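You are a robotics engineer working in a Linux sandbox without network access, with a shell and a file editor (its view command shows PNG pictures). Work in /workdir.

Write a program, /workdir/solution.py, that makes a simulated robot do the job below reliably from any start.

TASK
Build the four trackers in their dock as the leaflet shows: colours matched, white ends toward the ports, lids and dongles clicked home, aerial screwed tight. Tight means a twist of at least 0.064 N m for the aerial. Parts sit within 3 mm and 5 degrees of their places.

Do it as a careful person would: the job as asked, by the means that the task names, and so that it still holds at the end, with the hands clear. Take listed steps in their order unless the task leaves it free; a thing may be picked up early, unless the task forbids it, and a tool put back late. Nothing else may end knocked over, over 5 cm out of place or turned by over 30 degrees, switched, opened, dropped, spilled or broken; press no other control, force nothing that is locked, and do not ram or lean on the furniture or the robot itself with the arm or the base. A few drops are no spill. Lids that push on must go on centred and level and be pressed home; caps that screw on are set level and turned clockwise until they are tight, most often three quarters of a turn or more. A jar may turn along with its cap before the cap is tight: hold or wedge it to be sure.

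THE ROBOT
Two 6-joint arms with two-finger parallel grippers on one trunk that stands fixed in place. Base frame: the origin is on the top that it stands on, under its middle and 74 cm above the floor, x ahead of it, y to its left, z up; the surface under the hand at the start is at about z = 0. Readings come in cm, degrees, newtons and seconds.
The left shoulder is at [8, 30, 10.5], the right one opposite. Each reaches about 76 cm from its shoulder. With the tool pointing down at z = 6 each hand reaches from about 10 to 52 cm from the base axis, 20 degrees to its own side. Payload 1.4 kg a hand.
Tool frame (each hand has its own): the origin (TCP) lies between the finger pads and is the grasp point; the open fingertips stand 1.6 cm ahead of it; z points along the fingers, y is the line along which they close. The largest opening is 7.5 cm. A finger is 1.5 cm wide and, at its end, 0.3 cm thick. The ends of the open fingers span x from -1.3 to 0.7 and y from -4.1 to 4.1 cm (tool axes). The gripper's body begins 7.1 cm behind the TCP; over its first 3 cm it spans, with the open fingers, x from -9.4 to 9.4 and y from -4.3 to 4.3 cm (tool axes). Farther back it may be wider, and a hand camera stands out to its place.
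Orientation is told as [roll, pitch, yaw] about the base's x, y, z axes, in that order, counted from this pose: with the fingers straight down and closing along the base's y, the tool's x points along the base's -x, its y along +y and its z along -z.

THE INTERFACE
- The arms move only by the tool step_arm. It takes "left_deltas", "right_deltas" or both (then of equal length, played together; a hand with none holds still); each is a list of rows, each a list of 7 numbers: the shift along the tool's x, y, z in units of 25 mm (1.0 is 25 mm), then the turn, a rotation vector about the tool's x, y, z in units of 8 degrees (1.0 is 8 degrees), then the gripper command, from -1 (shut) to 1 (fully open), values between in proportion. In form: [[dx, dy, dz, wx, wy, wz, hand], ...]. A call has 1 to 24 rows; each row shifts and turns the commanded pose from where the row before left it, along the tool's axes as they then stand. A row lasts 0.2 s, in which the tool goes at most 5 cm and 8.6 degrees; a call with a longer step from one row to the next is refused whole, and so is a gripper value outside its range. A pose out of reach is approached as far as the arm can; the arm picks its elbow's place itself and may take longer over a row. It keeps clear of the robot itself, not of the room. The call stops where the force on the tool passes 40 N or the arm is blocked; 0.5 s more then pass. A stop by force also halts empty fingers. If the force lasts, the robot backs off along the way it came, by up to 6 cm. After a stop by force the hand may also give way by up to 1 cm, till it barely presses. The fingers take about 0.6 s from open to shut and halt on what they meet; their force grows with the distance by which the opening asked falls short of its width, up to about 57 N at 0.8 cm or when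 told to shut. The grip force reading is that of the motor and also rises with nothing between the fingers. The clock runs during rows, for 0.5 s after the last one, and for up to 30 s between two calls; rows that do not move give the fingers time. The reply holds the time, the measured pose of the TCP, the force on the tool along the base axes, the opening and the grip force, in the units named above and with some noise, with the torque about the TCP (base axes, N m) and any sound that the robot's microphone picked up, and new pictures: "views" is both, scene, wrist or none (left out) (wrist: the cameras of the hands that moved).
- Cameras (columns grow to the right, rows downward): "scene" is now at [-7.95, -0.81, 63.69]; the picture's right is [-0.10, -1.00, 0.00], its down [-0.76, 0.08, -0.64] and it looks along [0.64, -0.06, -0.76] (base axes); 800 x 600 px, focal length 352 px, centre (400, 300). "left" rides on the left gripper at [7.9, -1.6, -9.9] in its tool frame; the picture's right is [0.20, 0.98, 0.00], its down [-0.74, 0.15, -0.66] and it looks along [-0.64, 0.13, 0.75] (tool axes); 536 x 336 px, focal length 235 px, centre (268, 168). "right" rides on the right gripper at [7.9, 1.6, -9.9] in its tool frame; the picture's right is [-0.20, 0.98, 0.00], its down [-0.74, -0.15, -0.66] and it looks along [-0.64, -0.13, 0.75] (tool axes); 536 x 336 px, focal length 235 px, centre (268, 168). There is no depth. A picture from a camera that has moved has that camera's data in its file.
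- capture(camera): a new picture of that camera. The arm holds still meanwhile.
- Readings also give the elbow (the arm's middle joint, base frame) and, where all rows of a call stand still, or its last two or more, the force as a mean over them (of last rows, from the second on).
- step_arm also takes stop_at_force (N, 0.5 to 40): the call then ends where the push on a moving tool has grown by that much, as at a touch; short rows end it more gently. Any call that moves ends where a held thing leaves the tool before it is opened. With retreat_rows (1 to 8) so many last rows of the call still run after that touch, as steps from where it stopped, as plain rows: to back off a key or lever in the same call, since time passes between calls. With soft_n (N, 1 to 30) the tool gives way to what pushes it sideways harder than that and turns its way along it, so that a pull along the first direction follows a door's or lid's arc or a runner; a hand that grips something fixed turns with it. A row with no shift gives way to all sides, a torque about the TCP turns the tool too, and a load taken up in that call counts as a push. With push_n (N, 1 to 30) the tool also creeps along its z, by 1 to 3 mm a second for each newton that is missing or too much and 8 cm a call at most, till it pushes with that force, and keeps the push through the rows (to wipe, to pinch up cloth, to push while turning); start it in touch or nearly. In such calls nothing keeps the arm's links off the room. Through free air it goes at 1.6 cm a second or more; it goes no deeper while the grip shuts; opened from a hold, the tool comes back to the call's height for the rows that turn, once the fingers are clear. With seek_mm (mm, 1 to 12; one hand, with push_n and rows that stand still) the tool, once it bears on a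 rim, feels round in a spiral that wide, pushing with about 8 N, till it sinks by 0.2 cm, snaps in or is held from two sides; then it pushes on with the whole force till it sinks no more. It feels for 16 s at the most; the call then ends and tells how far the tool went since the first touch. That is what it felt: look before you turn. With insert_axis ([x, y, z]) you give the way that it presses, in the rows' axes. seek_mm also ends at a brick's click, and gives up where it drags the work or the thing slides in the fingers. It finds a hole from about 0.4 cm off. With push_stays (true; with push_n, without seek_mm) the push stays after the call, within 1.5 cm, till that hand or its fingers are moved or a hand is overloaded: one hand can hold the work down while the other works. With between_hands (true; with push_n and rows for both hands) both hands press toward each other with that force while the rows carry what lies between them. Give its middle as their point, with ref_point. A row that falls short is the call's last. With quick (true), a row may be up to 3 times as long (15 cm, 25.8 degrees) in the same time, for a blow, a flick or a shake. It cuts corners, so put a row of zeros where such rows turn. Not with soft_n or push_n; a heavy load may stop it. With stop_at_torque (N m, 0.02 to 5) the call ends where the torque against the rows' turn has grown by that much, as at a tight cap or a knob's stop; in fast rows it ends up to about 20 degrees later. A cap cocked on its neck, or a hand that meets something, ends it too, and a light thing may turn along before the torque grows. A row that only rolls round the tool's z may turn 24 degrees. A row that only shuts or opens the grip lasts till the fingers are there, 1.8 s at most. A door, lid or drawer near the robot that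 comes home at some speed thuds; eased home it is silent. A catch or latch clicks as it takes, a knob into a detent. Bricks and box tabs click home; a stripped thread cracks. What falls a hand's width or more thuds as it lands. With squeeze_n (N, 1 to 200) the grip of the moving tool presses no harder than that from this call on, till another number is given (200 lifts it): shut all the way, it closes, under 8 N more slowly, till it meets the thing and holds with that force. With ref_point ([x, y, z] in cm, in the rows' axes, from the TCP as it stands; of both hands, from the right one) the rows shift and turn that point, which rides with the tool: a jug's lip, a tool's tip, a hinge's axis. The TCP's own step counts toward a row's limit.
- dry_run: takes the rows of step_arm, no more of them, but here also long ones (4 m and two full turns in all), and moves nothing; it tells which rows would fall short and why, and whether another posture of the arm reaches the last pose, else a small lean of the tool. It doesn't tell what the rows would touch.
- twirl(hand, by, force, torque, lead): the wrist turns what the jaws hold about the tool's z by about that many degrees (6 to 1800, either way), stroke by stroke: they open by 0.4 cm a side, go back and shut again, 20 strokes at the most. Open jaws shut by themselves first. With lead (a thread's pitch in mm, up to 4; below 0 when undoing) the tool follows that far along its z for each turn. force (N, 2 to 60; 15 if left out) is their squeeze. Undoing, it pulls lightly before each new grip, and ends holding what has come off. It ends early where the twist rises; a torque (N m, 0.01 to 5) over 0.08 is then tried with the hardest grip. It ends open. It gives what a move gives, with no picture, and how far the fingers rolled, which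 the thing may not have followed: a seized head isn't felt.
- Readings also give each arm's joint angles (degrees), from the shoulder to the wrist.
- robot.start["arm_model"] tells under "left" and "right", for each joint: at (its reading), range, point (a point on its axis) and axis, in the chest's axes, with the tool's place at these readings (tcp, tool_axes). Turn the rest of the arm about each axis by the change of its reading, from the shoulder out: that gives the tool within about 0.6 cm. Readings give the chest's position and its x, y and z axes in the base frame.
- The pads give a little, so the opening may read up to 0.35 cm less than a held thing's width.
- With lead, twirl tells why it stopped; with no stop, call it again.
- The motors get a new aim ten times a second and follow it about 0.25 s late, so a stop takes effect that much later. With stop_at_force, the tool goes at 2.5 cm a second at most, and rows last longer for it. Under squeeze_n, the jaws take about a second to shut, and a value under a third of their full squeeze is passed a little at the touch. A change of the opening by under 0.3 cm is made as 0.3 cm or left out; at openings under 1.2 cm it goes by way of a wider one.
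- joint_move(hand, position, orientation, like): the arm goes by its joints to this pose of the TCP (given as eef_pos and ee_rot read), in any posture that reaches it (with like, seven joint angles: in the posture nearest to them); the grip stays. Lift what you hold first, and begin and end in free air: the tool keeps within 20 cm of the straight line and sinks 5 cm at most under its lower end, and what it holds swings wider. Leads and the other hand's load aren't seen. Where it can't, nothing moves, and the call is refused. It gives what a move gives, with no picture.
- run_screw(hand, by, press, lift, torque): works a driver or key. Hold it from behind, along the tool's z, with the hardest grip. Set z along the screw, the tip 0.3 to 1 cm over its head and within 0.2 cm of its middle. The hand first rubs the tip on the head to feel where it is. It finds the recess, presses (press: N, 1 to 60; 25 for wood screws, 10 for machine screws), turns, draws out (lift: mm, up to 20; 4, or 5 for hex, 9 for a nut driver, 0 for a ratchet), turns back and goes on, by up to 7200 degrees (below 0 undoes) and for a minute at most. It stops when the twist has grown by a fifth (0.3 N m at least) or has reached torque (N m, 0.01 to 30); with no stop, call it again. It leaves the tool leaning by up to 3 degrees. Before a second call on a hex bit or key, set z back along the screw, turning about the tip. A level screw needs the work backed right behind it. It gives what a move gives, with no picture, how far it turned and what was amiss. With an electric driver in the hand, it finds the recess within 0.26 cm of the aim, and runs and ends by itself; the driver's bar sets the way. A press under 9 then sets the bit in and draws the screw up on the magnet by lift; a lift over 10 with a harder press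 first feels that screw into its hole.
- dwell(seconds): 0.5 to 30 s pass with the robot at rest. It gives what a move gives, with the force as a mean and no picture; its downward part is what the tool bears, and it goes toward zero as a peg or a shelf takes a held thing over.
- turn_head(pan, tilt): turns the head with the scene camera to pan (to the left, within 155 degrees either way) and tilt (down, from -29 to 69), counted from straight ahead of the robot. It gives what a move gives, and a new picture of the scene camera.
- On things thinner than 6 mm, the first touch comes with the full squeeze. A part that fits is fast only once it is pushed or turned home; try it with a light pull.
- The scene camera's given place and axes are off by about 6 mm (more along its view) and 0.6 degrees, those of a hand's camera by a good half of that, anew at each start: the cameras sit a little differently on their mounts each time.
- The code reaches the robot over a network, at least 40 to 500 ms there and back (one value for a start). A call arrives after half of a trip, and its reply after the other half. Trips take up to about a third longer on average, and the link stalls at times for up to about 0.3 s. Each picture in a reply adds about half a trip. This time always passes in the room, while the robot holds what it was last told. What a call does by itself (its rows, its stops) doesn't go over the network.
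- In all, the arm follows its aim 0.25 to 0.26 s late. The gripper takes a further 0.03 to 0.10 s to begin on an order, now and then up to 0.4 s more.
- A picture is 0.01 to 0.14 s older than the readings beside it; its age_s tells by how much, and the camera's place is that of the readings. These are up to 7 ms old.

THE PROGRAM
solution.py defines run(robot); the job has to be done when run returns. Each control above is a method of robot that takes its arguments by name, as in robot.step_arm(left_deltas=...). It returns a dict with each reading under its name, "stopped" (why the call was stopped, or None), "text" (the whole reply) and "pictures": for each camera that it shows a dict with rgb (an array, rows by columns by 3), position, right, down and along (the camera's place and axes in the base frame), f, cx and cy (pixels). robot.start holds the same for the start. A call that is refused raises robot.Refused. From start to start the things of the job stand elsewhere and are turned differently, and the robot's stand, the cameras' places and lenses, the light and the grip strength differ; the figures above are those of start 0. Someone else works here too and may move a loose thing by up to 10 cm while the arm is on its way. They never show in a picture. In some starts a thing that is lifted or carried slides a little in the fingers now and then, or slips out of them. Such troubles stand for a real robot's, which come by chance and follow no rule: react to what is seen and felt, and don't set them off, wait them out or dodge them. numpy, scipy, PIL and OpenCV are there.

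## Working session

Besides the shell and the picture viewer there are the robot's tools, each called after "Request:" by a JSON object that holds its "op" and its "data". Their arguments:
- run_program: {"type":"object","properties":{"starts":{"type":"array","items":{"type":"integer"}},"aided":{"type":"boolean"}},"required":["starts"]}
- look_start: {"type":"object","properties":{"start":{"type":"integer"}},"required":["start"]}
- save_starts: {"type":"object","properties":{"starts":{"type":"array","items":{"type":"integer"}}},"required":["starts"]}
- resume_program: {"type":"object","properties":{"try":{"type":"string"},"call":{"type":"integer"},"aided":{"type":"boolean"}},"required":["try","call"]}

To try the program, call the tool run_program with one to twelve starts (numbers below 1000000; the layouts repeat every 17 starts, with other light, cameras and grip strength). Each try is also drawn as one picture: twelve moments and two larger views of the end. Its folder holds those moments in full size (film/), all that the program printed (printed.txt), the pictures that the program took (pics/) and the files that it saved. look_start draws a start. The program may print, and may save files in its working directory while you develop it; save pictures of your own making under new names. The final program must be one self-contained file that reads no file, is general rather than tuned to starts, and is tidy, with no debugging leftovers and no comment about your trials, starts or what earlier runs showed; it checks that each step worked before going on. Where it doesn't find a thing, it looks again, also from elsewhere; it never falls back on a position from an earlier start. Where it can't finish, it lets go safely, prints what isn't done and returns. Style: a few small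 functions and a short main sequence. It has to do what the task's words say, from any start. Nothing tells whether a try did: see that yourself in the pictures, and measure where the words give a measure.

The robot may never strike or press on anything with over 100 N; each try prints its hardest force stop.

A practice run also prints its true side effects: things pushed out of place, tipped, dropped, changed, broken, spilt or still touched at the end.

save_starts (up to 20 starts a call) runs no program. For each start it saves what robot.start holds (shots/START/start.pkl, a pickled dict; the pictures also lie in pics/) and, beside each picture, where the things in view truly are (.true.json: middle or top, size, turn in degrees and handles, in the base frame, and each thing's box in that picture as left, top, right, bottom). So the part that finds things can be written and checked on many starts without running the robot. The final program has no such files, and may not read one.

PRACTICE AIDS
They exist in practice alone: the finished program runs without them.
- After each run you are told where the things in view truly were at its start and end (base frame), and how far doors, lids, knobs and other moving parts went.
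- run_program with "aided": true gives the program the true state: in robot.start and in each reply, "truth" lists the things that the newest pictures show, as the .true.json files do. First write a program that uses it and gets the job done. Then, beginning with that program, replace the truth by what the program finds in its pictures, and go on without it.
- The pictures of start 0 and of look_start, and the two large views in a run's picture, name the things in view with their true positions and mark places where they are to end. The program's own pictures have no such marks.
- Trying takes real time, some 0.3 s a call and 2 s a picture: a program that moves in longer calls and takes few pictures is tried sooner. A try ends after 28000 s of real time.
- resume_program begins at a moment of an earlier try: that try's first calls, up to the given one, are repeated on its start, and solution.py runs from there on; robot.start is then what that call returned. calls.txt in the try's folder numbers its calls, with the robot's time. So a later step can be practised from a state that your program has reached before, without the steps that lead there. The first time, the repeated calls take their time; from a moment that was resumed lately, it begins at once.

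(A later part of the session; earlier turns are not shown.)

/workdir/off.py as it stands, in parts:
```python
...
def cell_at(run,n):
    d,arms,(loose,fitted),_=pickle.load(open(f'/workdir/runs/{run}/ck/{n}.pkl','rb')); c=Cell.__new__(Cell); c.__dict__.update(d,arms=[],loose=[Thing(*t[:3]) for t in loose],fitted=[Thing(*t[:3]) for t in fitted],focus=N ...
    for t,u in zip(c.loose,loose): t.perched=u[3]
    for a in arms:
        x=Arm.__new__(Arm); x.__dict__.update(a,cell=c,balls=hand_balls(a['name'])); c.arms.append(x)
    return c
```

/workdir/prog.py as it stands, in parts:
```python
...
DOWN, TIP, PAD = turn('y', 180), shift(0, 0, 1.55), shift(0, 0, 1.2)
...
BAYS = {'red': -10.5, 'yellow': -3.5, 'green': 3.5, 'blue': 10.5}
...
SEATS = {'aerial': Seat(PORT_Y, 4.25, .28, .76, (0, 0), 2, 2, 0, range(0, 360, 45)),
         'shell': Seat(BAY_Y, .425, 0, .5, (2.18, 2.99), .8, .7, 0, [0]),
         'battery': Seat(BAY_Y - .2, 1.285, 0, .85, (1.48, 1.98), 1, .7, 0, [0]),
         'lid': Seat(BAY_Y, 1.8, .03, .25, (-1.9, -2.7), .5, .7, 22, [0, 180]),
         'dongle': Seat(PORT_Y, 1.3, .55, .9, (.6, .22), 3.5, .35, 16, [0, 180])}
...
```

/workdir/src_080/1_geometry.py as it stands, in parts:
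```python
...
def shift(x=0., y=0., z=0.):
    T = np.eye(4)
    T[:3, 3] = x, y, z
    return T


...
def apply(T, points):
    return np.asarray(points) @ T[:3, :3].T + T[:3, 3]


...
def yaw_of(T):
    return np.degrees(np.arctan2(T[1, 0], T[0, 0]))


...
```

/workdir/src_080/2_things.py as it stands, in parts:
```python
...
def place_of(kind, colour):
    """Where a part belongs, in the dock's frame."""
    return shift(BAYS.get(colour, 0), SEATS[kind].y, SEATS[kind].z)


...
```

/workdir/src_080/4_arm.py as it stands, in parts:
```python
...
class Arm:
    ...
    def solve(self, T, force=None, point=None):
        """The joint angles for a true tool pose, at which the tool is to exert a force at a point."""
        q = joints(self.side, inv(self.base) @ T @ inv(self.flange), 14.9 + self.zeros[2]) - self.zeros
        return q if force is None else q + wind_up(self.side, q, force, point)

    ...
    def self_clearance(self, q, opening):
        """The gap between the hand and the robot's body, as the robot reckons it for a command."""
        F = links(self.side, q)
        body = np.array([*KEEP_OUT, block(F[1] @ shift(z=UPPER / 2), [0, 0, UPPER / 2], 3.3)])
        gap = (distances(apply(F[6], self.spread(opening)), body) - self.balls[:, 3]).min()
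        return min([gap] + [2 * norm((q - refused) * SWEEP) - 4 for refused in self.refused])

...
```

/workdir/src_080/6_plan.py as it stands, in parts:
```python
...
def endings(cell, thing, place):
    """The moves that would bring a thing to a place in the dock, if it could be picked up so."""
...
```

```bash
cd /workdir && cat src/4_arm.py
```

```text
# ---------------------------------------------------------------- An arm

SWEEP = np.array([.45, .4, .35, .2, .15, .1])  # about how far a degree of each joint moves the hand


def wander(ends, clear):
    """A way between two postures: random branches grow from both till they meet, then corners are cut."""
    trees = [[[q]] for q in ends]
    nearest = lambda tree, q: tree[norm((np.array([path[-1] for path in tree]) - q) * SWEEP, axis=1).argmin()]
    for n in range(4000):
        aim = np.average([*ends, [ends[n % 2][0], *PARK[1:]]], 0, rng.random(3) ** 2)
        aim += rng.normal(0, [25, 30, 30, 35, 30, 35])
        path = nearest(trees[n % 2], aim)
        step = path[-1] + (aim - path[-1]) * min(1, rng.uniform(2, 14) / norm((aim - path[-1]) * SWEEP))
        if clear(path[-1], step):
            trees[n % 2].append(path + [step])
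            other = nearest(trees[1 - n % 2], step)
            if clear(step, other[-1]):
                way = (path + [step] + other[::-1])[::1 - n % 2 * 2]
                for i in range(len(way)):
                    del way[i + 1:next((j for j in range(len(way) - 1, i + 1, -1) if clear(way[i], way[j])), 0)]
                return way
    raise Trouble('an arm found no clear way')


class Arm:
    """One arm, commanded in the joint angles that it reads; `tool` and `solve` link these to its true poses."""

    def __init__(self, cell, name):
        self.cell, self.name, self.side, self.balls = cell, name, SIDE[name], hand_balls(name)
        self.mount, self.outlined = camera_mount(cell.reply['pictures'][name], name)
        self.command, self.opening, self.held, self.refused = self.reading(), 7.5, None, []
        self.assume(np.zeros(18))

    def assume(self, error):
        """Takes it that the base, the joints' zeros and the hand are off by this much."""
        self.base = about([6, 30 * self.side, 10.5], pose(error[:6]))
        self.zeros, self.flange = error[6:12], pose(error[12:])

    def read(self, what):
        return self.cell.reply[f'{self.name}_{what}']

    def reading(self):
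        roll, pitch, yaw = self.read('ee_rot')
        R = turn('z', yaw) @ turn('y', pitch) @ turn('x', roll) @ DOWN
        return joints(self.side, shift(*self.read('eef_pos')) @ R)

    def frames(self, q):
        F = self.base @ np.array(links(self.side, q + self.zeros))
        F[6] = F[6] @ self.flange
        return F

    def tool(self, q=None):
        return self.frames(self.reading() if q is None else q)[6]

    def solve(self, T, force=None, point=None):
        """The joint angles for a true tool pose, at which the tool is to exert a force at a point."""
        q = joints(self.side, inv(self.base) @ T @ inv(self.flange), 14.9 + self.zeros[2]) - self.zeros
        return q if force is None else q + wind_up(self.side, q, force, point)

    def over(self, T, height, least=1.7):
        """Joint angles for a height over a pose: straight above it where the arm reaches that, else leaning back."""
        for straight in (height, min(height, least)):
            q = self.solve(shift(z=straight) @ T)
            if slack(q) > 2.5:
                break
        return q - [0, np.degrees((height - straight) / norm(T[:2, 3] - [6, 30 * self.side])), 0, 0, 0, 0]

    def limbs(self, q):
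        """The arm as obstacles."""
        F = self.frames(q)
        return [capsule(F[1, :3, 3], F[2, :3, 3], 5), capsule(apply(F[2], [-4, 0, 0]), F[3, :3, 3], 6),
                capsule(F[3, :3, 3], apply(F[6], [-4, 0, -9]), 6), block(F[6] @ shift(0, 0, -5), [9.5, 7, 7], 1)]

    def spread(self, opening):
        return self.balls[:, :3] + self.balls[:, 4:] * [0, opening / 2, 0]

    def clearance(self, q, blocks, opening, load=(), floor=0.):
        """The least gap that the arm, with points of a load, keeps from obstacles and the table."""
        F = self.frames(q)
        hand = apply(F[6], np.vstack([self.spread(opening), *load]))
        radii = np.r_[self.balls[:, 3], np.zeros(len(load))]
        near = blocks[distances(apply(F[6], [[0, 0, -7]]), blocks)[:, 0] < 21]
        gaps = np.minimum(distances(hand, near).min(0, initial=99), hand[:, 2] - floor) - radii
        limb = np.vstack([np.linspace(apply(F[2], [-4, 0, 0]), F[3, :3, 3], 5), F[[2, 4], :3, 3]])
        return min(gaps.min(), distances(limb, blocks).min() - 4.5)

    def self_clearance(self, q, opening):
        """The gap between the hand and the robot's body, as the robot reckons it for a command."""
        F = links(self.side, q)
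        body = np.array([*KEEP_OUT, block(F[1] @ shift(z=UPPER / 2), [0, 0, UPPER / 2], 3.3)])
        gap = (distances(apply(F[6], self.spread(opening)), body) - self.balls[:, 3]).min()
        return min([gap] + [2 * norm((q - refused) * SWEEP) - 4 for refused in self.refused])

    def blind(self, tool, point, blocks):
        """Tells if an obstacle stands between the camera and a point."""
        return distances(np.linspace(point, apply(tool, self.mount[:3, 3]), 25)[2:], blocks).min() < .2

    # Moving

    def play(self, *legs, look=False, lenient=False, **options):
        """Runs straight in the joints through legs, each its end and its least number of rows.

        With `lenient` the move may fall short or end early, as when the arm only presses on something.
        """
        way = [self.command]
        for end, least in legs:
            end = np.clip(end, *LIMITS + [[.3], [-.3]])
            path = [links(self.side, q)[6] for q in np.linspace(way[-1], end, 9)]
            pace = np.max([apart(a, b) for a, b in zip(path, path[1:])], axis=0) * 8 / [3.2, 7]
            way += list(np.linspace(way[-1], end, max(least, int(pace.max()) + 1) + 1)[1:])
        path, rest = [links(self.side, q)[6] for q in way[:25]], [(q, 1) for q in way[25:]]
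        steps = [vector(inv(a) @ b) / ([2.5] * 3 + [np.radians(8)] * 3) for a, b in zip(path, path[1:])]
        rows = {f'{self.name}_deltas': [[*step.tolist(), self.opening / 3.75 - 1] for step in steps]}
        reply = self.cell.call('step_arm', **rows, **({'views': 'wrist'} if look and not rest else {}), **options)
        self.command = aim = way[len(steps)]
        if reply['stopped'] or 'out of reach' in reply['text']:
            self.anchor()
            if 'left the tool' in reply['text']:
                raise Trouble('it has slipped from the fingers')
            if not lenient and (reply['stopped'] or norm((aim - self.command) * SWEEP) > 1):
                self.refused += [aim] * ("the robot's body" in reply['text'])
                raise Trouble(f"the {self.name} arm stopped: {reply['stopped'] or 'out of reach'}")
            rest = [] if reply['stopped'] else rest or [(self.command, 1)] * look
        if rest:
            return self.play(*rest, look=look, lenient=lenient, **options)
        return self.shot() if look else None

    def grip(self, opening, **options):
        self.opening = min(opening, 7.5)
        return self.play((self.command, 1), **options)

    def anchor(self):
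        """Makes the robot's commanded pose agree with `command` again."""
        self.command = self.reading()
        self.cell.call('joint_move', hand=self.name, position=self.read('eef_pos'), orientation=self.read('ee_rot'),
                       like=self.read('joint angles'))

    def route(self, goal, opening, margin):
        """Joint angles that lead to the goal clear of everything, on as low a way as is found."""
        blocks, ends = self.cell.obstacles(self), np.array([self.command, goal])
        load = apply(self.held.T, CORNERS * self.held.model.half) if self.held else ()
        gap = lambda q: min(self.clearance(q, blocks, opening, load, 1.5), self.self_clearance(q, opening) - .3)
        least, room = np.array([gap(q) for q in ends]) - .1, min(0, slack(self.command) - .1)

        def clear(a, b):
            return all(slack(q) > room and gap(q) > min(margin, *(least + .04 * abs(q - ends).max(1)))
                       for q in rng.permutation(np.linspace(a, b, int(abs(b - a) @ SWEEP) + 2)))

        lifted = [[self.over(self.tool(q), z) for q in ends] for z in (3, 6, 10)]
        raised = [ends - [0, angle, 0, 0, 0, 0] for angle in (12, 25, 40)]
        folded = np.c_[ends[:, :1], [PARK[1:]] * 2]
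        for vias in [[], *([np.mean(pair, 0)] for pair in lifted), *lifted, *raised, folded]:
            path = [self.command, *vias, goal]
            if all(slack(q) > 0 for q in vias) and all(clear(a, b) for a, b in zip(path, path[1:])):
                return path[1:]
        return wander(ends, clear)[1:]

    def travel(self, goal, opening=None, margin=1.5, look=False):
        opening = self.opening if opening is None else min(opening, 7.5)
        path = self.route(goal, opening, margin)
        self.opening = opening
        return self.play(*((q, 2) for q in path), look=look)

    def descent(self, T, lag=None, straight=.6):
        """Legs that come down on a pose always alike, so that the joints trail by a known lag; and that lag."""
        aside, q = np.array([.9, 0, 0, 0, 1.2, 1.2]), self.solve(T)
        if lag is None:
            lag = np.clip((q - self.solve(shift(z=1) @ T) - aside) / 2, -FRICTION, FRICTION)
        above = [self.over(T, z, 0) + lag for z in (straight + .9, straight)]
        return [(above[0] + aside, 2), (above[1], 3), (q + lag, 2 + int(straight))], lag

    def hover(self, T, lag=None):
        """Comes down to a pose in free air; gives the picture from there and a better lag."""
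        legs, lag = self.descent(T, lag)
        shot = self.play(*legs, look=True)
        if apart(self.tool(), T)[0] > 2:
            self.anchor()
            raise Trouble(f'the {self.name} hand is not where it was sent')
        return shot, lag + .6 * (self.solve(T) - self.reading())

    def nudge(self, way, rows=1):
        """Shifts the fingertips with little change in the joints, for a joint that turns back upsets its lag."""
        here = self.tool(self.command) @ TIP
        J = np.array([vector(inv(here) @ self.tool(self.command + step) @ TIP) for step in np.eye(6)])
        J[:, 3:] *= 12
        self.play((self.command + np.linalg.solve(J @ J.T + .003 * np.eye(6), J[:, :3] @ (way @ here[:3, :3])), rows))

    def land(self, T, lag=None):
        """Comes down to a pose and makes up for what it falls short. Tells if the fingers got there untwisted."""
        self.play(*self.descent(T, lag, 1.4)[0])
        leeway = .45 if (T @ TIP)[2, 3] < .65 else .12  # right over the table, the fingers cannot get too low
        for tries in range(6):
            miss, twist = (T @ TIP - self.tool() @ TIP)[:3, 3], np.degrees(abs(vector(inv(T) @ self.tool())[3:]))
            blocked = twist.max() > 1.5 or miss[2] < 0 and self.read('force')[2] > 5
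            if blocked or tries == 5 or -.12 < miss[2] < leeway and norm(miss[:2]) < .3:
                return miss[2] > -.25 and twist[0] < 1.5
            miss[2] *= miss[2] < 0 or miss[2] > leeway
            self.nudge(.8 * miss)

    def touch_down(self):
        """Goes down in steps till the arm stays behind its command. Tells if that was before the fingers got low."""
        first = None
        while (self.tool() @ TIP)[2, 3] > 1.8:
            self.play((self.solve(shift(z=-.4) @ self.tool(self.command)), 2))
            behind = self.tool()[2, 3] - self.tool(self.command)[2, 3]
            first = behind if first is None else first
            if behind > first + .65:
                return True
        return False

    def rise(self, height, look=False):
        T = self.tool(self.command)
        return self.play(*((self.over(T, z), 2) for z in (min(1.5, height / 2), height)), look=look)

    def shot(self):
        q, width = self.reading(), self.read('width')
        hand = [(FINGER[part] + [0, width / 2, 0]) * [1, s, 1]
                for s in (-1, 1) for part in ([0, 1, 2, 4, 5, 6], [2, 3, 5, 6])]
        hand.append([[x, y, z] for x, z in ((1, -6.5), (0, -14)) for y in (-6.5, 6.5)])
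        picture = self.cell.reply['pictures'][self.name]
        hidden = [apply(self.tool(q), part) for part in hand] + [outline(self.limbs(q)[0])]
        return Shot(picture, lambda: self.tool(q) @ self.mount, hidden)
```

```bash
cd /workdir && cat src/6_plan.py
```

```text
# ---------------------------------------------------------------- Choosing an arm, a grasp and a way

Grasp = namedtuple('Grasp', 'T width yaw tilt')  # T: the tool's pose in the thing's frame
# `goal` is a pose in the dock's frame or, with `aside`, one on the table; `final` is what the grasp has become by then.
# A grasp of no width drags the thing to its goal.
Move = namedtuple('Move', 'cost arm thing grasp final goal aside', defaults=[False])
TILTS = (0, -8, 8, -16, 16, -24, 24, -31, 31, -38, 38)
SLANTS = [-40, -14, -.4, 0], [40, 14, .4, .3]  # the bounds of skew, lean, slide and lift
NEVER, MIDDLE = 1e3, np.array([28, 0, 0])


def grasp_of(thing, yaw, tilt):
    """The fingers close along the thing's y at yaw 0; with a tilt above 0 the hand leans away from its camera."""
    half = thing.model.half
    height = SEATS[thing.kind].grip - half[2] + .55 * abs(np.sin(np.radians(tilt))) * (thing.kind != 'dongle')
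    T = shift(z=height) @ turn('z', yaw) @ DOWN @ turn('y', tilt) @ inv(TIP)
    return Grasp(T, 2 * half[int(yaw % 180 == 0)], yaw, tilt)


def upright_grasps(thing, tilts=TILTS):
    return [grasp_of(thing, yaw, tilt) for yaw in range(0, 360, 45 if thing.kind == 'aerial' else 90) for tilt in tilts]


def lying_grasps(thing):
    """Grasps of a lying dongle by its rear, from which its plug can be swung down."""
    grasps = [grasp_of(thing, yaw, s * tilt) for yaw in range(0, 360, 90) for s in (1, -1) for tilt in (57, 66, 78, 90)]
    deeper = shift(*[0, 0, .3] - .15 * thing.T[2, :3])
    return [grasp._replace(T=deeper @ grasp.T) for grasp in grasps if (thing.T @ grasp.T)[2, 2] < -.75]


def side_grasps(thing, tilts):
    """Grasps by the middle of a thing, or by the aerial's sleeve, whichever face it lies on."""
    foot, grasps = shift(z=-1.5 * (thing.kind == 'aerial')) @ inv(thing.levelled()), []
    half = abs(foot[:3, :3].T) @ thing.model.half
    for yaw, tilt in product(range(0, 360, 90), tilts):
        height = max(.35 + .55 * abs(np.sin(np.radians(tilt))), half[2] - .2, 2 * half[2] - 1.1)
        tips = foot @ shift(z=height) @ turn('z', yaw)
        grasps.append(Grasp(tips @ DOWN @ turn('y', tilt) @ inv(TIP), 2 * half[int(yaw % 180 == 0)], yaw, tilt))
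    return [grasp for grasp in grasps if grasp.width < 6.4]


def toward_ends(thing, grasp):
    """A grasp moved to either end of a thing."""
    along = np.cross(thing.T[2, :3], grasp.T[:3, 1])
    reach = max(0, abs(along) @ thing.model.half - (1.3 if thing.kind == 'dongle' else .8)) * (thing.kind != 'aerial')
    return [grasp._replace(T=shift(*s * reach * along) @ grasp.T) for s in (1, -1)]


def slanted(thing, grasp, skew, lean, slide, lift):
    """A grasp turned about the vertical, leant the way that it closes, and shifted; the fingers square the thing."""
    tool, (a, b) = thing.T @ grasp.T, np.radians([abs(skew), abs(lean)])
    tips = shift(*apply(tool, TIP[:3, 3])) @ turn('z', np.degrees(np.arctan2(-tool[0, 1], tool[1, 1])))
    across = 2 * abs(inv(thing.T) @ tips @ turn('z', skew))[:3, 1] @ thing.model.half
    width = min(across, (grasp.width + (2.3 + 2 * abs(slide)) * np.sin(a)) / np.cos(a)) + np.sin(b)
    slant = tips @ turn('z', skew) @ shift(slide, 0, lift + np.sin(b) * width / 2) @ turn('x', lean) @ inv(tips)
    return grasp._replace(T=inv(thing.T) @ slant @ tool, width=width)


def effort(arm, tool, blocks, opening, high):
    """What it costs to come down to a tool pose from a height: more with tilt, near limits and near obstacles."""
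    postures = [arm.over(tool, z) for z in (0, .7, high / 2, high)]
    room = min(map(slack, postures))
    if room < 2.5:
        return 2 * NEVER - room
    if (gap := arm.clearance(postures[0], blocks, opening)) < -.05:
        return NEVER - 200 * gap
    gap = min(arm.clearance(q, blocks, opening) for q in postures[1:])
    own = min(arm.self_clearance(q, opening) for q in postures)
    stretched = max(0, 22 + BEND - postures[0][2]) / 2.5
    tight = stretched + max(0, 14 - room) ** 2 / 30 + 12 * max(0, .6 - gap) + 10 * max(0, 1.3 - own) ** 2
    return NEVER * (gap < .1 or own < -.7) + (np.arccos(-tool[2, 2].clip(-1, 1)) / .25) ** 2 + tight


def berth(thing):
    """How much wider than a thing the fingers open to take it, and from how far above they come."""
    return (3.2, 7.5) if thing.kind == 'aerial' else (1.2, 5)


def pick_effort(arm, thing, grasp, blocks, wider=0.):
    spare, high = berth(thing)
    sunk = max(0, abs(thing.T[2, :3]) @ thing.model.half - thing.T[2, 3])  # then the table seems as much too low
    tool = shift(z=sunk) @ thing.T @ grasp.T
    blind = arm.blind(shift(z=1.6) @ tool, apply(tool, TIP[:3, 3]) + [0, 0, .5], blocks)
    cost = effort(arm, tool, blocks, grasp.width + spare + wider, high) + 6 * blind
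    grips_neighbour = cost < NEVER and arm.clearance(arm.solve(tool), blocks, grasp.width) < 0
    return cost + NEVER * grips_neighbour


def endings(cell, thing, place):
    """The moves that would bring a thing to a place in the dock, if it could be picked up so."""
    seat, moves = SEATS[thing.kind], []
    for arm in cell.arms:
        blocks = cell.obstacles(arm, but=thing)
        for grasp in upright_grasps(thing):
            tool = shift(z=seat.rest) @ cell.dock @ place @ grasp.T
            cost = effort(arm, tool, blocks, grasp.width + seat.spare, seat.rim - seat.rest + 2.5) + cell.whim()
            cost += 3 * (thing.kind == 'dongle' and arm.blind(shift(z=1) @ tool, apply(tool, TIP[:3, 3]), blocks))
            pressed = arm.solve(tool, [0, 0, -max(seat.push, 4)], apply(tool, TIP[:3, 3]))
            if cost < NEVER and slack(pressed) > 0 and arm.self_clearance(pressed, grasp.width) > .4:
                for angle in seat.turns:
                    final = grasp_of(thing, grasp.yaw + angle, grasp.tilt)
                    moves.append(Move(cost, arm, thing, final, final, place @ turn('z', -angle)))
    moves.sort(key=lambda move: move.cost)
    if thing.kind == 'dongle' and thing.T[2, 2] < .7:
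        return [move._replace(grasp=grasp, cost=move.cost + (abs(grasp.tilt) - 57) / 5) for move in moves
                for grasp in lying_grasps(thing) if grasp.yaw == move.final.yaw % 360]
    return moves


def tilt_of(held):
    """The tilt of the grasp in which a part has this pose in the tool's frame."""
    return np.degrees(np.arctan2(held[0, 2], -held[2, 2]))


def swing(wall, held, end, lean, thickness):
    """Tool poses that swing a dongle down against a wall: its lean goes to 0, and its tilt in the fingers to `end`."""
    start, poses = tilt_of(held), []
    way, (sideways, _, length) = np.sign(start - end), apply(turn('y', start) @ inv(PAD) @ held, [0, 0, -2.2])
    for k in np.linspace(0, 1, 6):
        sin, cos = np.sin(np.radians(lean * (1 - k))), np.cos(np.radians(lean * (1 - k)))
        out = max(length * sin + .21 * cos, (length - 1.1) * sin + thickness * cos) - (way * sideways + .15 * k) * cos
        tilt = start + k * (end - start) - way * lean * (1 - k)
        poses.append(wall @ shift(0, out, .7 + length * cos) @ turn('z', -90 * way) @ DOWN @ turn('y', tilt) @ inv(PAD))
    return poses


def wall_of(dock, angle):
    """The foot of the middle of one of the dock's sides; y points out."""
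    return dock @ turn('z', angle) @ shift(0, DOCK.half[int(angle % 180 == 0)], -DOCK_TOP)


def plan_swing(cell, move, held):
    """The best place along the dock's sides to stand a held dongle up: the wall's pose and the tool's."""
    walls = [wall_of(cell.dock, angle) @ shift(x) for angle in range(0, 360, 90)
             for x in (np.arange(-12, 13, 3) if angle % 180 == 0 else (-4, 0, 4))]
    blocks, thickness, options = cell.obstacles(move.arm, but=move.thing), 1.48 - move.grasp.width / 2, []
    leans = np.minimum([60, 45, 72], abs(tilt_of(held) - move.final.tilt) + np.array([0, -12, 12]))
    for wall, lean in product(walls, leans):
        poses = swing(wall, held, move.final.tilt, max(lean, 5), thickness)
        room = min(slack(move.arm.solve(T)) for T in (poses[0], poses[-1]))
        if room > 4 and distances(apply(wall, [[0, 1.8, 1], [0, 3.6, 1]]), blocks).min() > 1.6:
            cost = max(0, 20 - room) + max(0, lean - 60) + 60 * (1 + poses[0][2, 2]) + cell.whim()
            options.append((cost, wall, poses))
    for _, wall, poses in sorted(options, key=lambda option: option[0]):
        gauging = wall @ shift(0, 2, -1) @ inv(wall) @ poses[-1]
        ends = shift(*1.5 * wall[:3, 1]) @ poses[0], poses[0], poses[3], poses[-1], gauging
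        if all(effort(move.arm, T, blocks, move.grasp.width + .8, 3.5) < 12 for T in ends):
            if not move.arm.blind(ends[-1], apply(ends[-1], TIP[:3, 3]), blocks):
                return wall, poses


def cheapest(cell, thing, ends, but):
    """The best of these endings for which a thing can be picked up where it is."""
    blocks, picks, moves = {arm: cell.obstacles(arm, but) for arm in cell.arms}, {}, []
    for move in ends:
        if move.cost < min((m.cost + 4 for m in moves), default=NEVER):
            key = move.arm, move.grasp.yaw % 360, move.grasp.tilt
            if key not in picks:
                picks[key] = pick_effort(move.arm, thing, move.grasp, blocks[move.arm])
            moves.append(move._replace(cost=move.cost + picks[key]))
    for move in sorted(moves, key=lambda move: move.cost)[:12]:
        if move.cost < NEVER and (move.grasp.tilt == move.final.tilt or plan_swing(cell, move, inv(move.grasp.T))):
            return move


def free_spots(cell, thing):
    """Places and headings in the middle of the table where a thing could be set down, the likelier ones first."""
    spots = grid(np.arange(12, 50, 2.5), np.arange(-36, 37, 3), [1])
    room = distances(spots, cell.obstacles(cell.arms[0], but=thing)).min(0) - norm(sorted(thing.model.half)[1:])
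    spots = spots[(room > 1) & (apply(inv(cell.leaflet), spots)[:, 1] < -5)]
    options = [(norm(spot - MIDDLE) + rng.uniform(0, 25), *spot[:2], yaw)
               for spot in spots for yaw in range(0, 360, 30)]
    return [shift(x, y) @ turn('z', yaw) for _, x, y, yaw in sorted(options)]


def square_grasps(thing):
    return (upright_grasps if thing.T[2, 2] > .7 else side_grasps)(thing, (*TILTS, -45, -52))


def lifts(cell, thing):
    """Picks that only lift a thing to put it down elsewhere. If no square grasp is easy, the best are slanted."""
    blocks = {arm: cell.obstacles(arm, but=thing) for arm in cell.arms}

    def pick(arm, square, slant, extra):
        grasp = slanted(thing, square, *slant)
        cost = extra + abs(slant) @ [.25, .7, 3, 8] + NEVER * (grasp.width > 6.4)
        cost += pick_effort(arm, thing, grasp, blocks[arm])
        return Move(cost + cell.whim(), arm, thing, grasp, square, thing.levelled(), aside=True), slant, extra

    tried = [pick(arm, square, np.zeros(4), 0) for arm, square in product(cell.arms, square_grasps(thing))]
    if min(move.cost for move, *_ in tried) > 8:
        tried += [pick(move.arm, end, slant, 5) for move, slant, _ in tried for end in toward_ends(thing, move.final)]
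    for good_enough in range(8, 24, 2):
        if min(move.cost for move, *_ in tried) > good_enough:
            tried += [pick(move.arm, move.final, np.clip(rng.normal(slant, [15, 5, .3, .1]), *SLANTS), extra)
                      for move, slant, extra in sorted(tried, key=lambda entry: entry[0].cost)[:60] for _ in range(5)]
    return [move for move, *_ in tried if move.cost < NEVER]


def flips(cell, thing, but):
    """Picks that turn a thing a quarter nearer upright: the hand leans one way to take it, the other to put it down."""
    blocks, level, moves = {arm: cell.obstacles(arm, but) for arm in cell.arms}, thing.levelled(), []
    for arm, grasp in product(cell.arms, side_grasps(thing, (40, 45, 50))):
        rest = Thing(thing.name, turn('y', -90 * np.sign(grasp.tilt)) @ turn('z', -grasp.yaw) @ level).levelled()
        lowest = min(apply(rest @ grasp.T, arm.spread(grasp.width + berth(thing)[0]))[:, 2] - arm.balls[:, 3])
        if rest[2, 2] > level[2, 2] + .5 and abs(rest[2, 1]) < .5 and lowest > -.04:
            cost = pick_effort(arm, thing, grasp, blocks[arm]) + cell.whim()
            moves += [Move(cost, arm, thing, grasp, grasp, rest, aside=True)] * bool(cost < NEVER)
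    return moves


def set_aside(cell, thing, picks, onward, good_enough):
    """Joins one of these picks with a place on the table, from where `onward` gives the cost of going on."""
    blocks, moves = {arm: cell.obstacles(arm, but=thing) for arm in cell.arms}, []
    picks = sorted(picks, key=lambda pick: pick.cost)[:8]
    for spot in free_spots(cell, thing)[:300 if picks else 0]:
        costs = [pick.cost + pick_effort(pick.arm, Thing(thing.name, spot @ pick.goal), pick.final, blocks[pick.arm])
                 for pick in picks]
        cost, i = min(costs), np.argmin(costs)
        if cost < NEVER and (cost := cost + onward(Thing(thing.name, spot @ picks[i].goal))) < NEVER:
            moves.append(picks[i]._replace(cost=cost, goal=spot @ picks[i].goal))
            if len(moves) == 12 or cost < picks[0].cost + good_enough:
                break
    return min(moves, key=lambda move: move.cost, default=None)


def rescue(cell, thing):
    """A move that lays a fallen thing on the table, turned further toward upright where that can be done."""
    onward = lambda there: min((move.cost for move in flips(cell, there, thing)), default=NEVER) if there.upset() else 0
    return (set_aside(cell, thing, flips(cell, thing, thing) if thing.upset() else [], onward, 15)
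            or set_aside(cell, thing, lifts(cell, thing), onward, 15))


def presses(arm, top):
    """Tool poses, leaning at random toward the arm's base, that set the shut fingers on a point."""
    outward = np.degrees(np.arctan2(top[1] - 30 * arm.side, top[0] - 6))
    for yaw, lean, roll in rng.uniform([-60, 0, -115], [60, 58, 115], (300, 3)):
        R = turn('z', outward + yaw) @ DOWN @ turn('y', -lean) @ turn('z', roll)
        tips = apply(R, grid((-.6, .68), (-.3, .3), [1.5]))
        yield shift(*top - np.average(tips, 0, np.exp(-10 * tips[:, 2]))) @ R


def plan_drag(cell, thing):
    """A move that draws a thing which is hard to take to where that is easier, or at least toward the middle."""
    blocks, half = {arm: cell.obstacles(arm, but=thing) for arm in cell.arms}, thing.model.half
    top = apply(thing.T, [0, 0, .55 * (thing.kind == 'dongle')]) + [0, 0, abs(thing.T[2, :3]) @ half]
    core = apply(thing.T, grid(*[(-1, 0, 1)] * 3) * (half - .35))
    grasps = list(product(cell.arms, square_grasps(thing)))
    hardship = lambda T: min(40, *(pick_effort(arm, Thing(thing.name, T), grasp, blocks[arm]) for arm, grasp in grasps))
    if top[2] > 2.6 or (here := hardship(thing.T)) < 12:
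        return None
    hands = [(effort(arm, tool, blocks[arm], 1.2, 5), arm, tool) for arm in cell.arms for tool in presses(arm, top)]
    hands, moves = sorted(hands, key=lambda hand: hand[0])[:10], []
    for angle, length in product(range(0, 360, 15), (4, 8)):
        way, steps = turn('z', angle)[:3, 0], np.arange(1, length + 1)
        gaps = np.array([distances(core + step * way, np.vstack([*blocks.values()])).min() for step in steps])
        further = norm(top + length * way - MIDDLE) - max(25, norm(top - MIDDLE))
        if (gaps < steps / 10).any() or further > 2:
            continue
        costs = [cost + max(effort(arm, shift(*step * way) @ tool, blocks[arm], 1.2, 5) for step in steps[1::2])
                 for cost, arm, tool in hands]
        cost, (_, arm, tool) = min(costs), hands[np.argmin(costs)]
        goal, grasp = shift(*length * way) @ thing.T, Grasp(inv(thing.T) @ tool, 0, 0, 0)
        if cost < NEVER and (gain := here - hardship(goal) - further / 2) > 1:
            moves.append(Move(cost / 4 - gain + cell.whim(), arm, thing, grasp, grasp, goal, aside=True))
    return min(moves, key=lambda move: move.cost, default=None)


def spare_port_endings(cell, thing, place):
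    """Moves that stand a dongle in another free port, where it can be taken by its other faces."""
    for port in (place_of('dongle', colour) for colour in BAYS):
        there = Thing(thing.name, cell.dock @ port)
        if norm(port - place) > 1 and all(norm(t.T[:3, 3] - port[:3, 3]) > 1 for t in cell.fitted):
            if cheapest(cell, there, endings(cell, there, place), thing):
                yield from endings(cell, thing, port)


def awkwardness(cell, jobs):
    """What it would cost to fill these places in the dock, leaving the picking aside."""
    return sum(min([40] + [move.cost for move in endings(cell, Thing(name, cell.dock @ place), place)])
               for name, place in jobs)


def plan_slide(cell, jobs):
    """The best way to push the dock a little, if that eases these jobs: an arm, its pose, which way and how far."""
    home, options = cell.dock, [(awkwardness(cell, jobs) - 3, None)]
    for angle, length in product(range(0, 360, 90), (2, 3.5)):
        wall, front = wall_of(home, angle), wall_of(home, angle + 180)
        way, breadth = front[:3, 1], DOCK.half[int(angle % 180 != 0)]
        swept = apply(front, grid(np.linspace(-breadth, breadth, 30), [length / 2, length], [1]))
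        if distances(swept, cell.obstacles(cell.arms[0])).min() > .5:
            pushes = [(arm, wall @ shift(0, 1.5, .9) @ turn('z', yaw) @ DOWN @ turn('y', tilt) @ inv(TIP))
                      for arm, yaw, tilt in product(cell.arms, range(0, 360, 30), (0, -16, 16))]
            costs = np.array([effort(arm, T, cell.obstacles(arm), 0, 4) for arm, T in pushes])
            cell.dock = shift(*length * way) @ home
            costs += [effort(arm, shift(*length * way) @ T, cell.obstacles(arm), 0, 4) for arm, T in pushes]
            options.append((costs.min() / 4 + length + awkwardness(cell, jobs), (*pushes[costs.argmin()], way, length)))
            cell.dock = home
    return min(options, key=lambda option: option[0])[1]


def plan(cell, things, place):
    """The next move toward filling a place in the dock with one of these things."""
    options = []
    for thing in things:
        if thing.perched or thing.upset():
            options.append((0, rescue(cell, thing), thing, []))
            continue
        ends = endings(cell, thing, place)
        if thing.kind == 'dongle' and thing.T[2, 2] < .7 and not (ends and ends[0].cost < 8):
            ends += [move._replace(cost=move.cost + 6) for move in spare_port_endings(cell, thing, place)]
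        ends.sort(key=lambda move: move.cost)
        move = cheapest(cell, thing, ends, thing)
        options.append((move.cost + 10 * (1 - thing.quality) if move else NEVER - thing.quality, move, thing, ends))
    for cost, move, thing, ends in sorted(options, key=lambda option: option[0]):
        if ends and not (move and move.cost < ends[0].cost + 10):
            onward = lambda there: getattr(cheapest(cell, there, ends, thing), 'cost', NEVER)
            aside = set_aside(cell, thing, lifts(cell, thing), onward, ends[0].cost + 2)
            move = aside if aside and not (move and move.cost < aside.cost + 4) else move
        easy = move and move.cost < 18 + (ends[0].cost if ends else 0)
        if not easy and (ends or thing.perched or thing.upset()):
            move = plan_drag(cell, thing) or move
        if move:
            return move
        cell.distrust(thing)
    raise Trouble('no arm can bring it to its place')
```

```bash
cd /workdir && cat off.py && grep -n "SEATS = " -B3 -A10 src/2_things.py && grep -n "KEEP_OUT" -B1 -A6 src/1_geometry.py src/2_things.py | head -60; grep -c "robot's body" runs/0[67]*/o.txt runs/080*/o.txt | grep -v ":0"; . ./fn.sh; f 080_start300 345 356 220
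```

```text
"""offline cell from a checkpoint"""
import pickle,time,sys
from prog import *
np.set_printoptions(precision=2,suppress=True,linewidth=200)
def cell_at(run,n):
    d,arms,(loose,fitted),_=pickle.load(open(f'/workdir/runs/{run}/ck/{n}.pkl','rb')); c=Cell.__new__(Cell); c.__dict__.update(d,arms=[],loose=[Thing(*t[:3]) for t in loose],fitted=[Thing(*t[:3]) for t in fitted],focus=None,distrusted=[],visited=[])
    for t,u in zip(c.loose,loose): t.perched=u[3]
    for a in arms:
        x=Arm.__new__(Arm); x.__dict__.update(a,cell=c,balls=hand_balls(a['name'])); c.arms.append(x)
    return c
121-    'corner',  # the corner of its foot that finds the rim; below zero, from outside
122-    'grip', 'spare',  # how far over its foot the fingertips go, and how far they open to let go
123-    'push', 'turns'])  # the least push that clicks it home, and the turns that leave it the same
124:SEATS = {'aerial': Seat(PORT_Y, 4.25, .28, .76, (0, 0), 2, 2, 0, range(0, 360, 45)),
125-         'shell': Seat(BAY_Y, .425, 0, .5, (2.18, 2.99), .8, .7, 0, [0]),
126-         'battery': Seat(BAY_Y - .2, 1.285, 0, .85, (1.48, 1.98), 1, .7, 0, [0]),
127-         'lid': Seat(BAY_Y, 1.8, .03, .25, (-1.9, -2.7), .5, .7, 22, [0, 180]),
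128-         'dongle': Seat(PORT_Y, 1.3, .55, .9, (.6, .22), 3.5, .35, 16, [0, 180])}
129-# The leaflet's board (origin: the middle of its foot; y runs up it): patches of ink and of blank paper.
130-BOARD = turn('x', 60)
131-INK = np.vstack([grid(np.linspace(-18.5, .5, 8), [28.5]), grid([-17.5, -15, -12.5, 3, 5, 7, 13, 15, 17], [18.7]),
132-                 grid([-17.5, -15, -12.5, 3, 5.5, 8, 13, 15.5, 18], [5.9])])
133-PAPER = np.vstack([grid([5, 9, 13, 17], [28.5]), grid([-17, -13, -7, -3, 3, 7, 13, 17], [1.8, 14.6]),
134-                   grid([-17, -13, -7, -3, 3, 7, 13, 17], [22.8]), grid([3, 7, 13, 17], [10])])
src/1_geometry.py-184-# What the robot itself keeps its hands out of, to within about half a centimetre.
src/1_geometry.py:185:KEEP_OUT = [*STAND[:2], *(capsule([6, 30 * side, 0], [6, 30 * side, 8.9], 6) for side in (1, -1)),
src/1_geometry.py-186-            *(block(shift(6.2, 30 * side, 4.3), [1.2, 8.7, 0], 2.5) for side in (1, -1))]
src/1_geometry.py-187-
src/1_geometry.py-188-
runs/060_start251/o.txt:1
runs/064_start258/o.txt:2
runs/066_start259/o.txt:8
runs/066_start260/o.txt:1
runs/068_start280/o.txt:1
runs/068_start285/o.txt:2
runs/080_start297/o.txt:1
runs/080_start300/o.txt:32
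 346 1011 feel_in True mm [-1.3, 0.9, 1.1] deg [0.1, 0.1, -0.1] push 5.9 [-1. 1.]
 351 1019 click False 4 mm [11.5, -6.7, 23.9] deg [-1.4, -3.6, 0.1]
 353 1021 sight 0.96 mm [0.0, -0.3, -0.3] deg [-0.1, 0.1, 0.1] true-est in dock [0.4, 0.1, 0.5] tilt 9/8 im105 
 354 1024 anchor: tool off command mm [-8.3, 12.9, -25.3] deg [-4.1, -1.1, 0.6] lean 11.3
 355 1025 !! install the left hand is not where it was sent
 355 1025 PRINT Trying again: the left hand is not where it was sent.
 355 1025 recover
 356 1026 set down [27. 0. 0.7]
```

```bash
cd /workdir && export OMP_NUM_THREADS=1 && ls runs/080_start300/ck | sort -n | tr '\n' ' ' | cut -c1-400; cat > t64.py <<'E'
from off import *
c=cell_at('080_start300',int(sys.argv[1]))
place=place_of('lid',min(BAYS,key=BAYS.get))
thing=[t for t in c.loose if t.kind=='lid'][0]
seat=SEATS['lid']
print(c.dock[:3,3], yaw_of(c.dock), (c.dock@place)[:3,3])
seen=set()
for m in endings(c,thing,place):
    key=(m.arm.name,m.final.yaw%180,m.final.tilt,round(m.cost,1))
    if key in seen: continue
    seen.add(key)
    tool=shift(z=seat.rest)@c.dock@m.goal@m.final.T
    qs=[m.arm.solve(tool,[0,0,-f],apply(tool,TIP[:3,3])) for f in (0,10,16,22,26,34)]
    print(key, np.array([m.arm.self_clearance(q,m.final.width) for q in qs]), qs[0].round())
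E
python3 t64.py 215; grep -h "robot's body" runs/060_start251/o.txt runs/064_start258/o.txt runs/066_start2*/o.txt runs/068_start28*/o.txt runs/080_start297/o.txt | cut -c1-220
```

```text
37.pkl 92.pkl 105.pkl 119.pkl 147.pkl 162.pkl 176.pkl 189.pkl 202.pkl 215.pkl 298.pkl 374.pkl 450.pkl 466.pkl 481.pkl 510.pkl 527.pkl 563.pkl 602.pkl 635.pkl 671.pkl 
[27.9  24.68  2.6 ] -5.765705679299934 [17.23 23.54  4.4 ]
('left', 0, 0, np.float64(0.0)) [1.92 1.72 1.6  1.35 1.12 0.71] [ 21. -19. 136.  66.  89.  17.]
('left', 90, 0, np.float64(0.0)) [2.56 2.26 2.09 1.91 1.79 1.57] [ 42. -25. 139.  68.  89. -52.]
('left', 90, -8, np.float64(0.3)) [ 2.06  1.39  0.99  0.58  0.3  -0.25] [ 33. -30. 141.  68.  82. -60.]
('left', 90, 8, np.float64(0.5)) [3.09 3.29 3.42 3.48 3.22 2.77] [ 48. -18. 137.  69.  94. -46.]
('left', 0, 8, np.float64(0.5)) [2.46 2.58 2.69 2.82 2.85 2.74] [ 19. -10. 132.  70.  87.  15.]
('left', 90, 16, np.float64(1.8)) [3.58 4.03 3.99 3.8  3.58 3.3 ] [ 53. -11. 135.  71.  99. -40.]
('left', 90, 24, np.float64(4.1)) [3.71 3.8  3.94 4.15 4.12 4.14] [ 57.  -4. 132.  73. 103. -34.]
('left', 90, 16, np.float64(4.2)) [1.13 0.85 0.69 0.53 0.45 0.3 ] [-14. -28. 145.  71.  74.  71.]
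('left', 90, 24, np.float64(6.1)) [1.11 1.11 1.12 1.15 1.21 1.45] [-22. -22. 146.  71.  68.  62.]
('left', 90, 31, np.float64(7.0)) [3.34 3.65 3.99 4.45 4.7  5.07] [ 60.   3. 130.  76. 105. -30.]
('left', 90, 31, np.float64(7.6)) [1.17 1.34 1.46 1.77 2.05 2.76] [-28. -16. 146.  71.  63.  54.]
('left', 90, 38, np.float64(9.4)) [1.25 1.51 1.91 2.52 3.01 4.18] [-33.  -9. 146.  71.  60.  46.]
('left', 90, 38, np.float64(10.8)) [3.01 3.56 4.11 4.84 5.36 5.85] [ 62.  10. 128.  78. 108. -26.]
 372  1302   > step_arm None ["right hand out of reach, approached as far as the arm can: row 3 (row 3: the arm would meet the robot's body; short by 0.3 cm and 5.0 degrees)"] {'right': [0.5, -0.2, 0.7]}
  47   177    > step_arm None ["right hand out of reach, approached as far as the arm can: row 10 (row 10: the arm would meet the robot's body; short by 0.6 cm and 1.0 degrees)"] {'right': [-0.6, -0.4, 2.5]}
  54   193    > step_arm None ["right hand out of reach, approached as far as the arm can: row 17 (row 17: the arm would meet the robot's body; short by 0.4 cm and 0.0 degrees)"] {'right': [-0.4, -2.4, 5.6]}
 535  1684    > step_arm None ["right hand out of reach, approached as far as the arm can: row 13 (row 13: the arm would meet the robot's body; short by 0.7 cm and 1.0 degrees)"] {'right': [0.1, 0.1, 0.1]}
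 539  1690      > step_arm None ["right hand out of reach, approached as far as the arm can: row 4 (row 4: the arm would meet the robot's body; short by 0.3 cm and 0.0 degrees)"] {'right': [-0.3, 0.7, 0.1]}
 556  1755    > step_arm None ["right hand out of reach, approached as far as the arm can: row 13 (row 13: the arm would meet the robot's body; short by 0.5 cm and 1.0 degrees)"] {'right': [0.1, -0.2, 0.8]}
 559  1760     > step_arm None ["right hand out of reach, approached as far as the arm can: row 7 (row 7: the arm would meet the robot's body; short by 0.3 cm and 0.0 degrees)"] {'right': [0.3, -0.5, -0.7]}
 562  1763      > step_arm None ["right hand out of reach, approached as far as the arm can: row 1 (row 1: the arm would meet the robot's body; short by 0.3 cm and 0.0 degrees)"] {'right': [-0.7, 0.8, -0.5]}
 880  2656    > step_arm None ["right hand out of reach, approached as far as the arm can: row 17 (row 17: the arm would meet the robot's body; short by 0.6 cm and 2.0 degrees)"] {'right': [0.4, 0.7, -0.2]}
 897  2724    > step_arm None ["right hand out of reach, approached as far as the arm can: row 17 (row 17: the arm would meet the robot's body; short by 1.3 cm and 5.0 degrees)"] {'right': [0.5, 1.3, 0.2]}
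 914  2792    > step_arm None ["right hand out of reach, approached as far as the arm can: row 15 (row 15: the arm would meet the robot's body; short by 1.1 cm and 3.0 degrees)"] {'right': [0.7, -0.2, 0.8]}
 252   834      > step_arm None ["right hand out of reach, approached as far as the arm can: row 1 (row 1: the arm would meet the robot's body; short by 0.4 cm and 0.0 degrees)"] {'right': [0.6, 1.7, 5.5]}
 174   583     > step_arm None ["right hand out of reach, approached as far as the arm can: row 2 (row 2: the arm would meet the robot's body; short by 0.7 cm and 0.0 degrees)"] {'right': [-0.4, -0.1, 0.6]}
  86   395    > step_arm None ["left hand out of reach, approached as far as the arm can: row 21 (row 21: the arm would meet the robot's body; short by 0.6 cm and 2.0 degrees)"] {'left': [-0.4, 2.8, 0.9]}
  88   398     > step_arm None ["left hand out of reach, approached as far as the arm can: row 11 (row 11: the arm would meet the robot's body; short by 0.4 cm and 1.0 degrees)"] {'left': [0.9, 1.5, 0.2]}
 220   821     > step_arm None ["right hand out of reach, approached as far as the arm can: row 2 (row 2: the arm would meet the robot's body; short by 0.7 cm and 0.0 degrees)"] {'right': [0.0, -0.6, 0.4]}
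```

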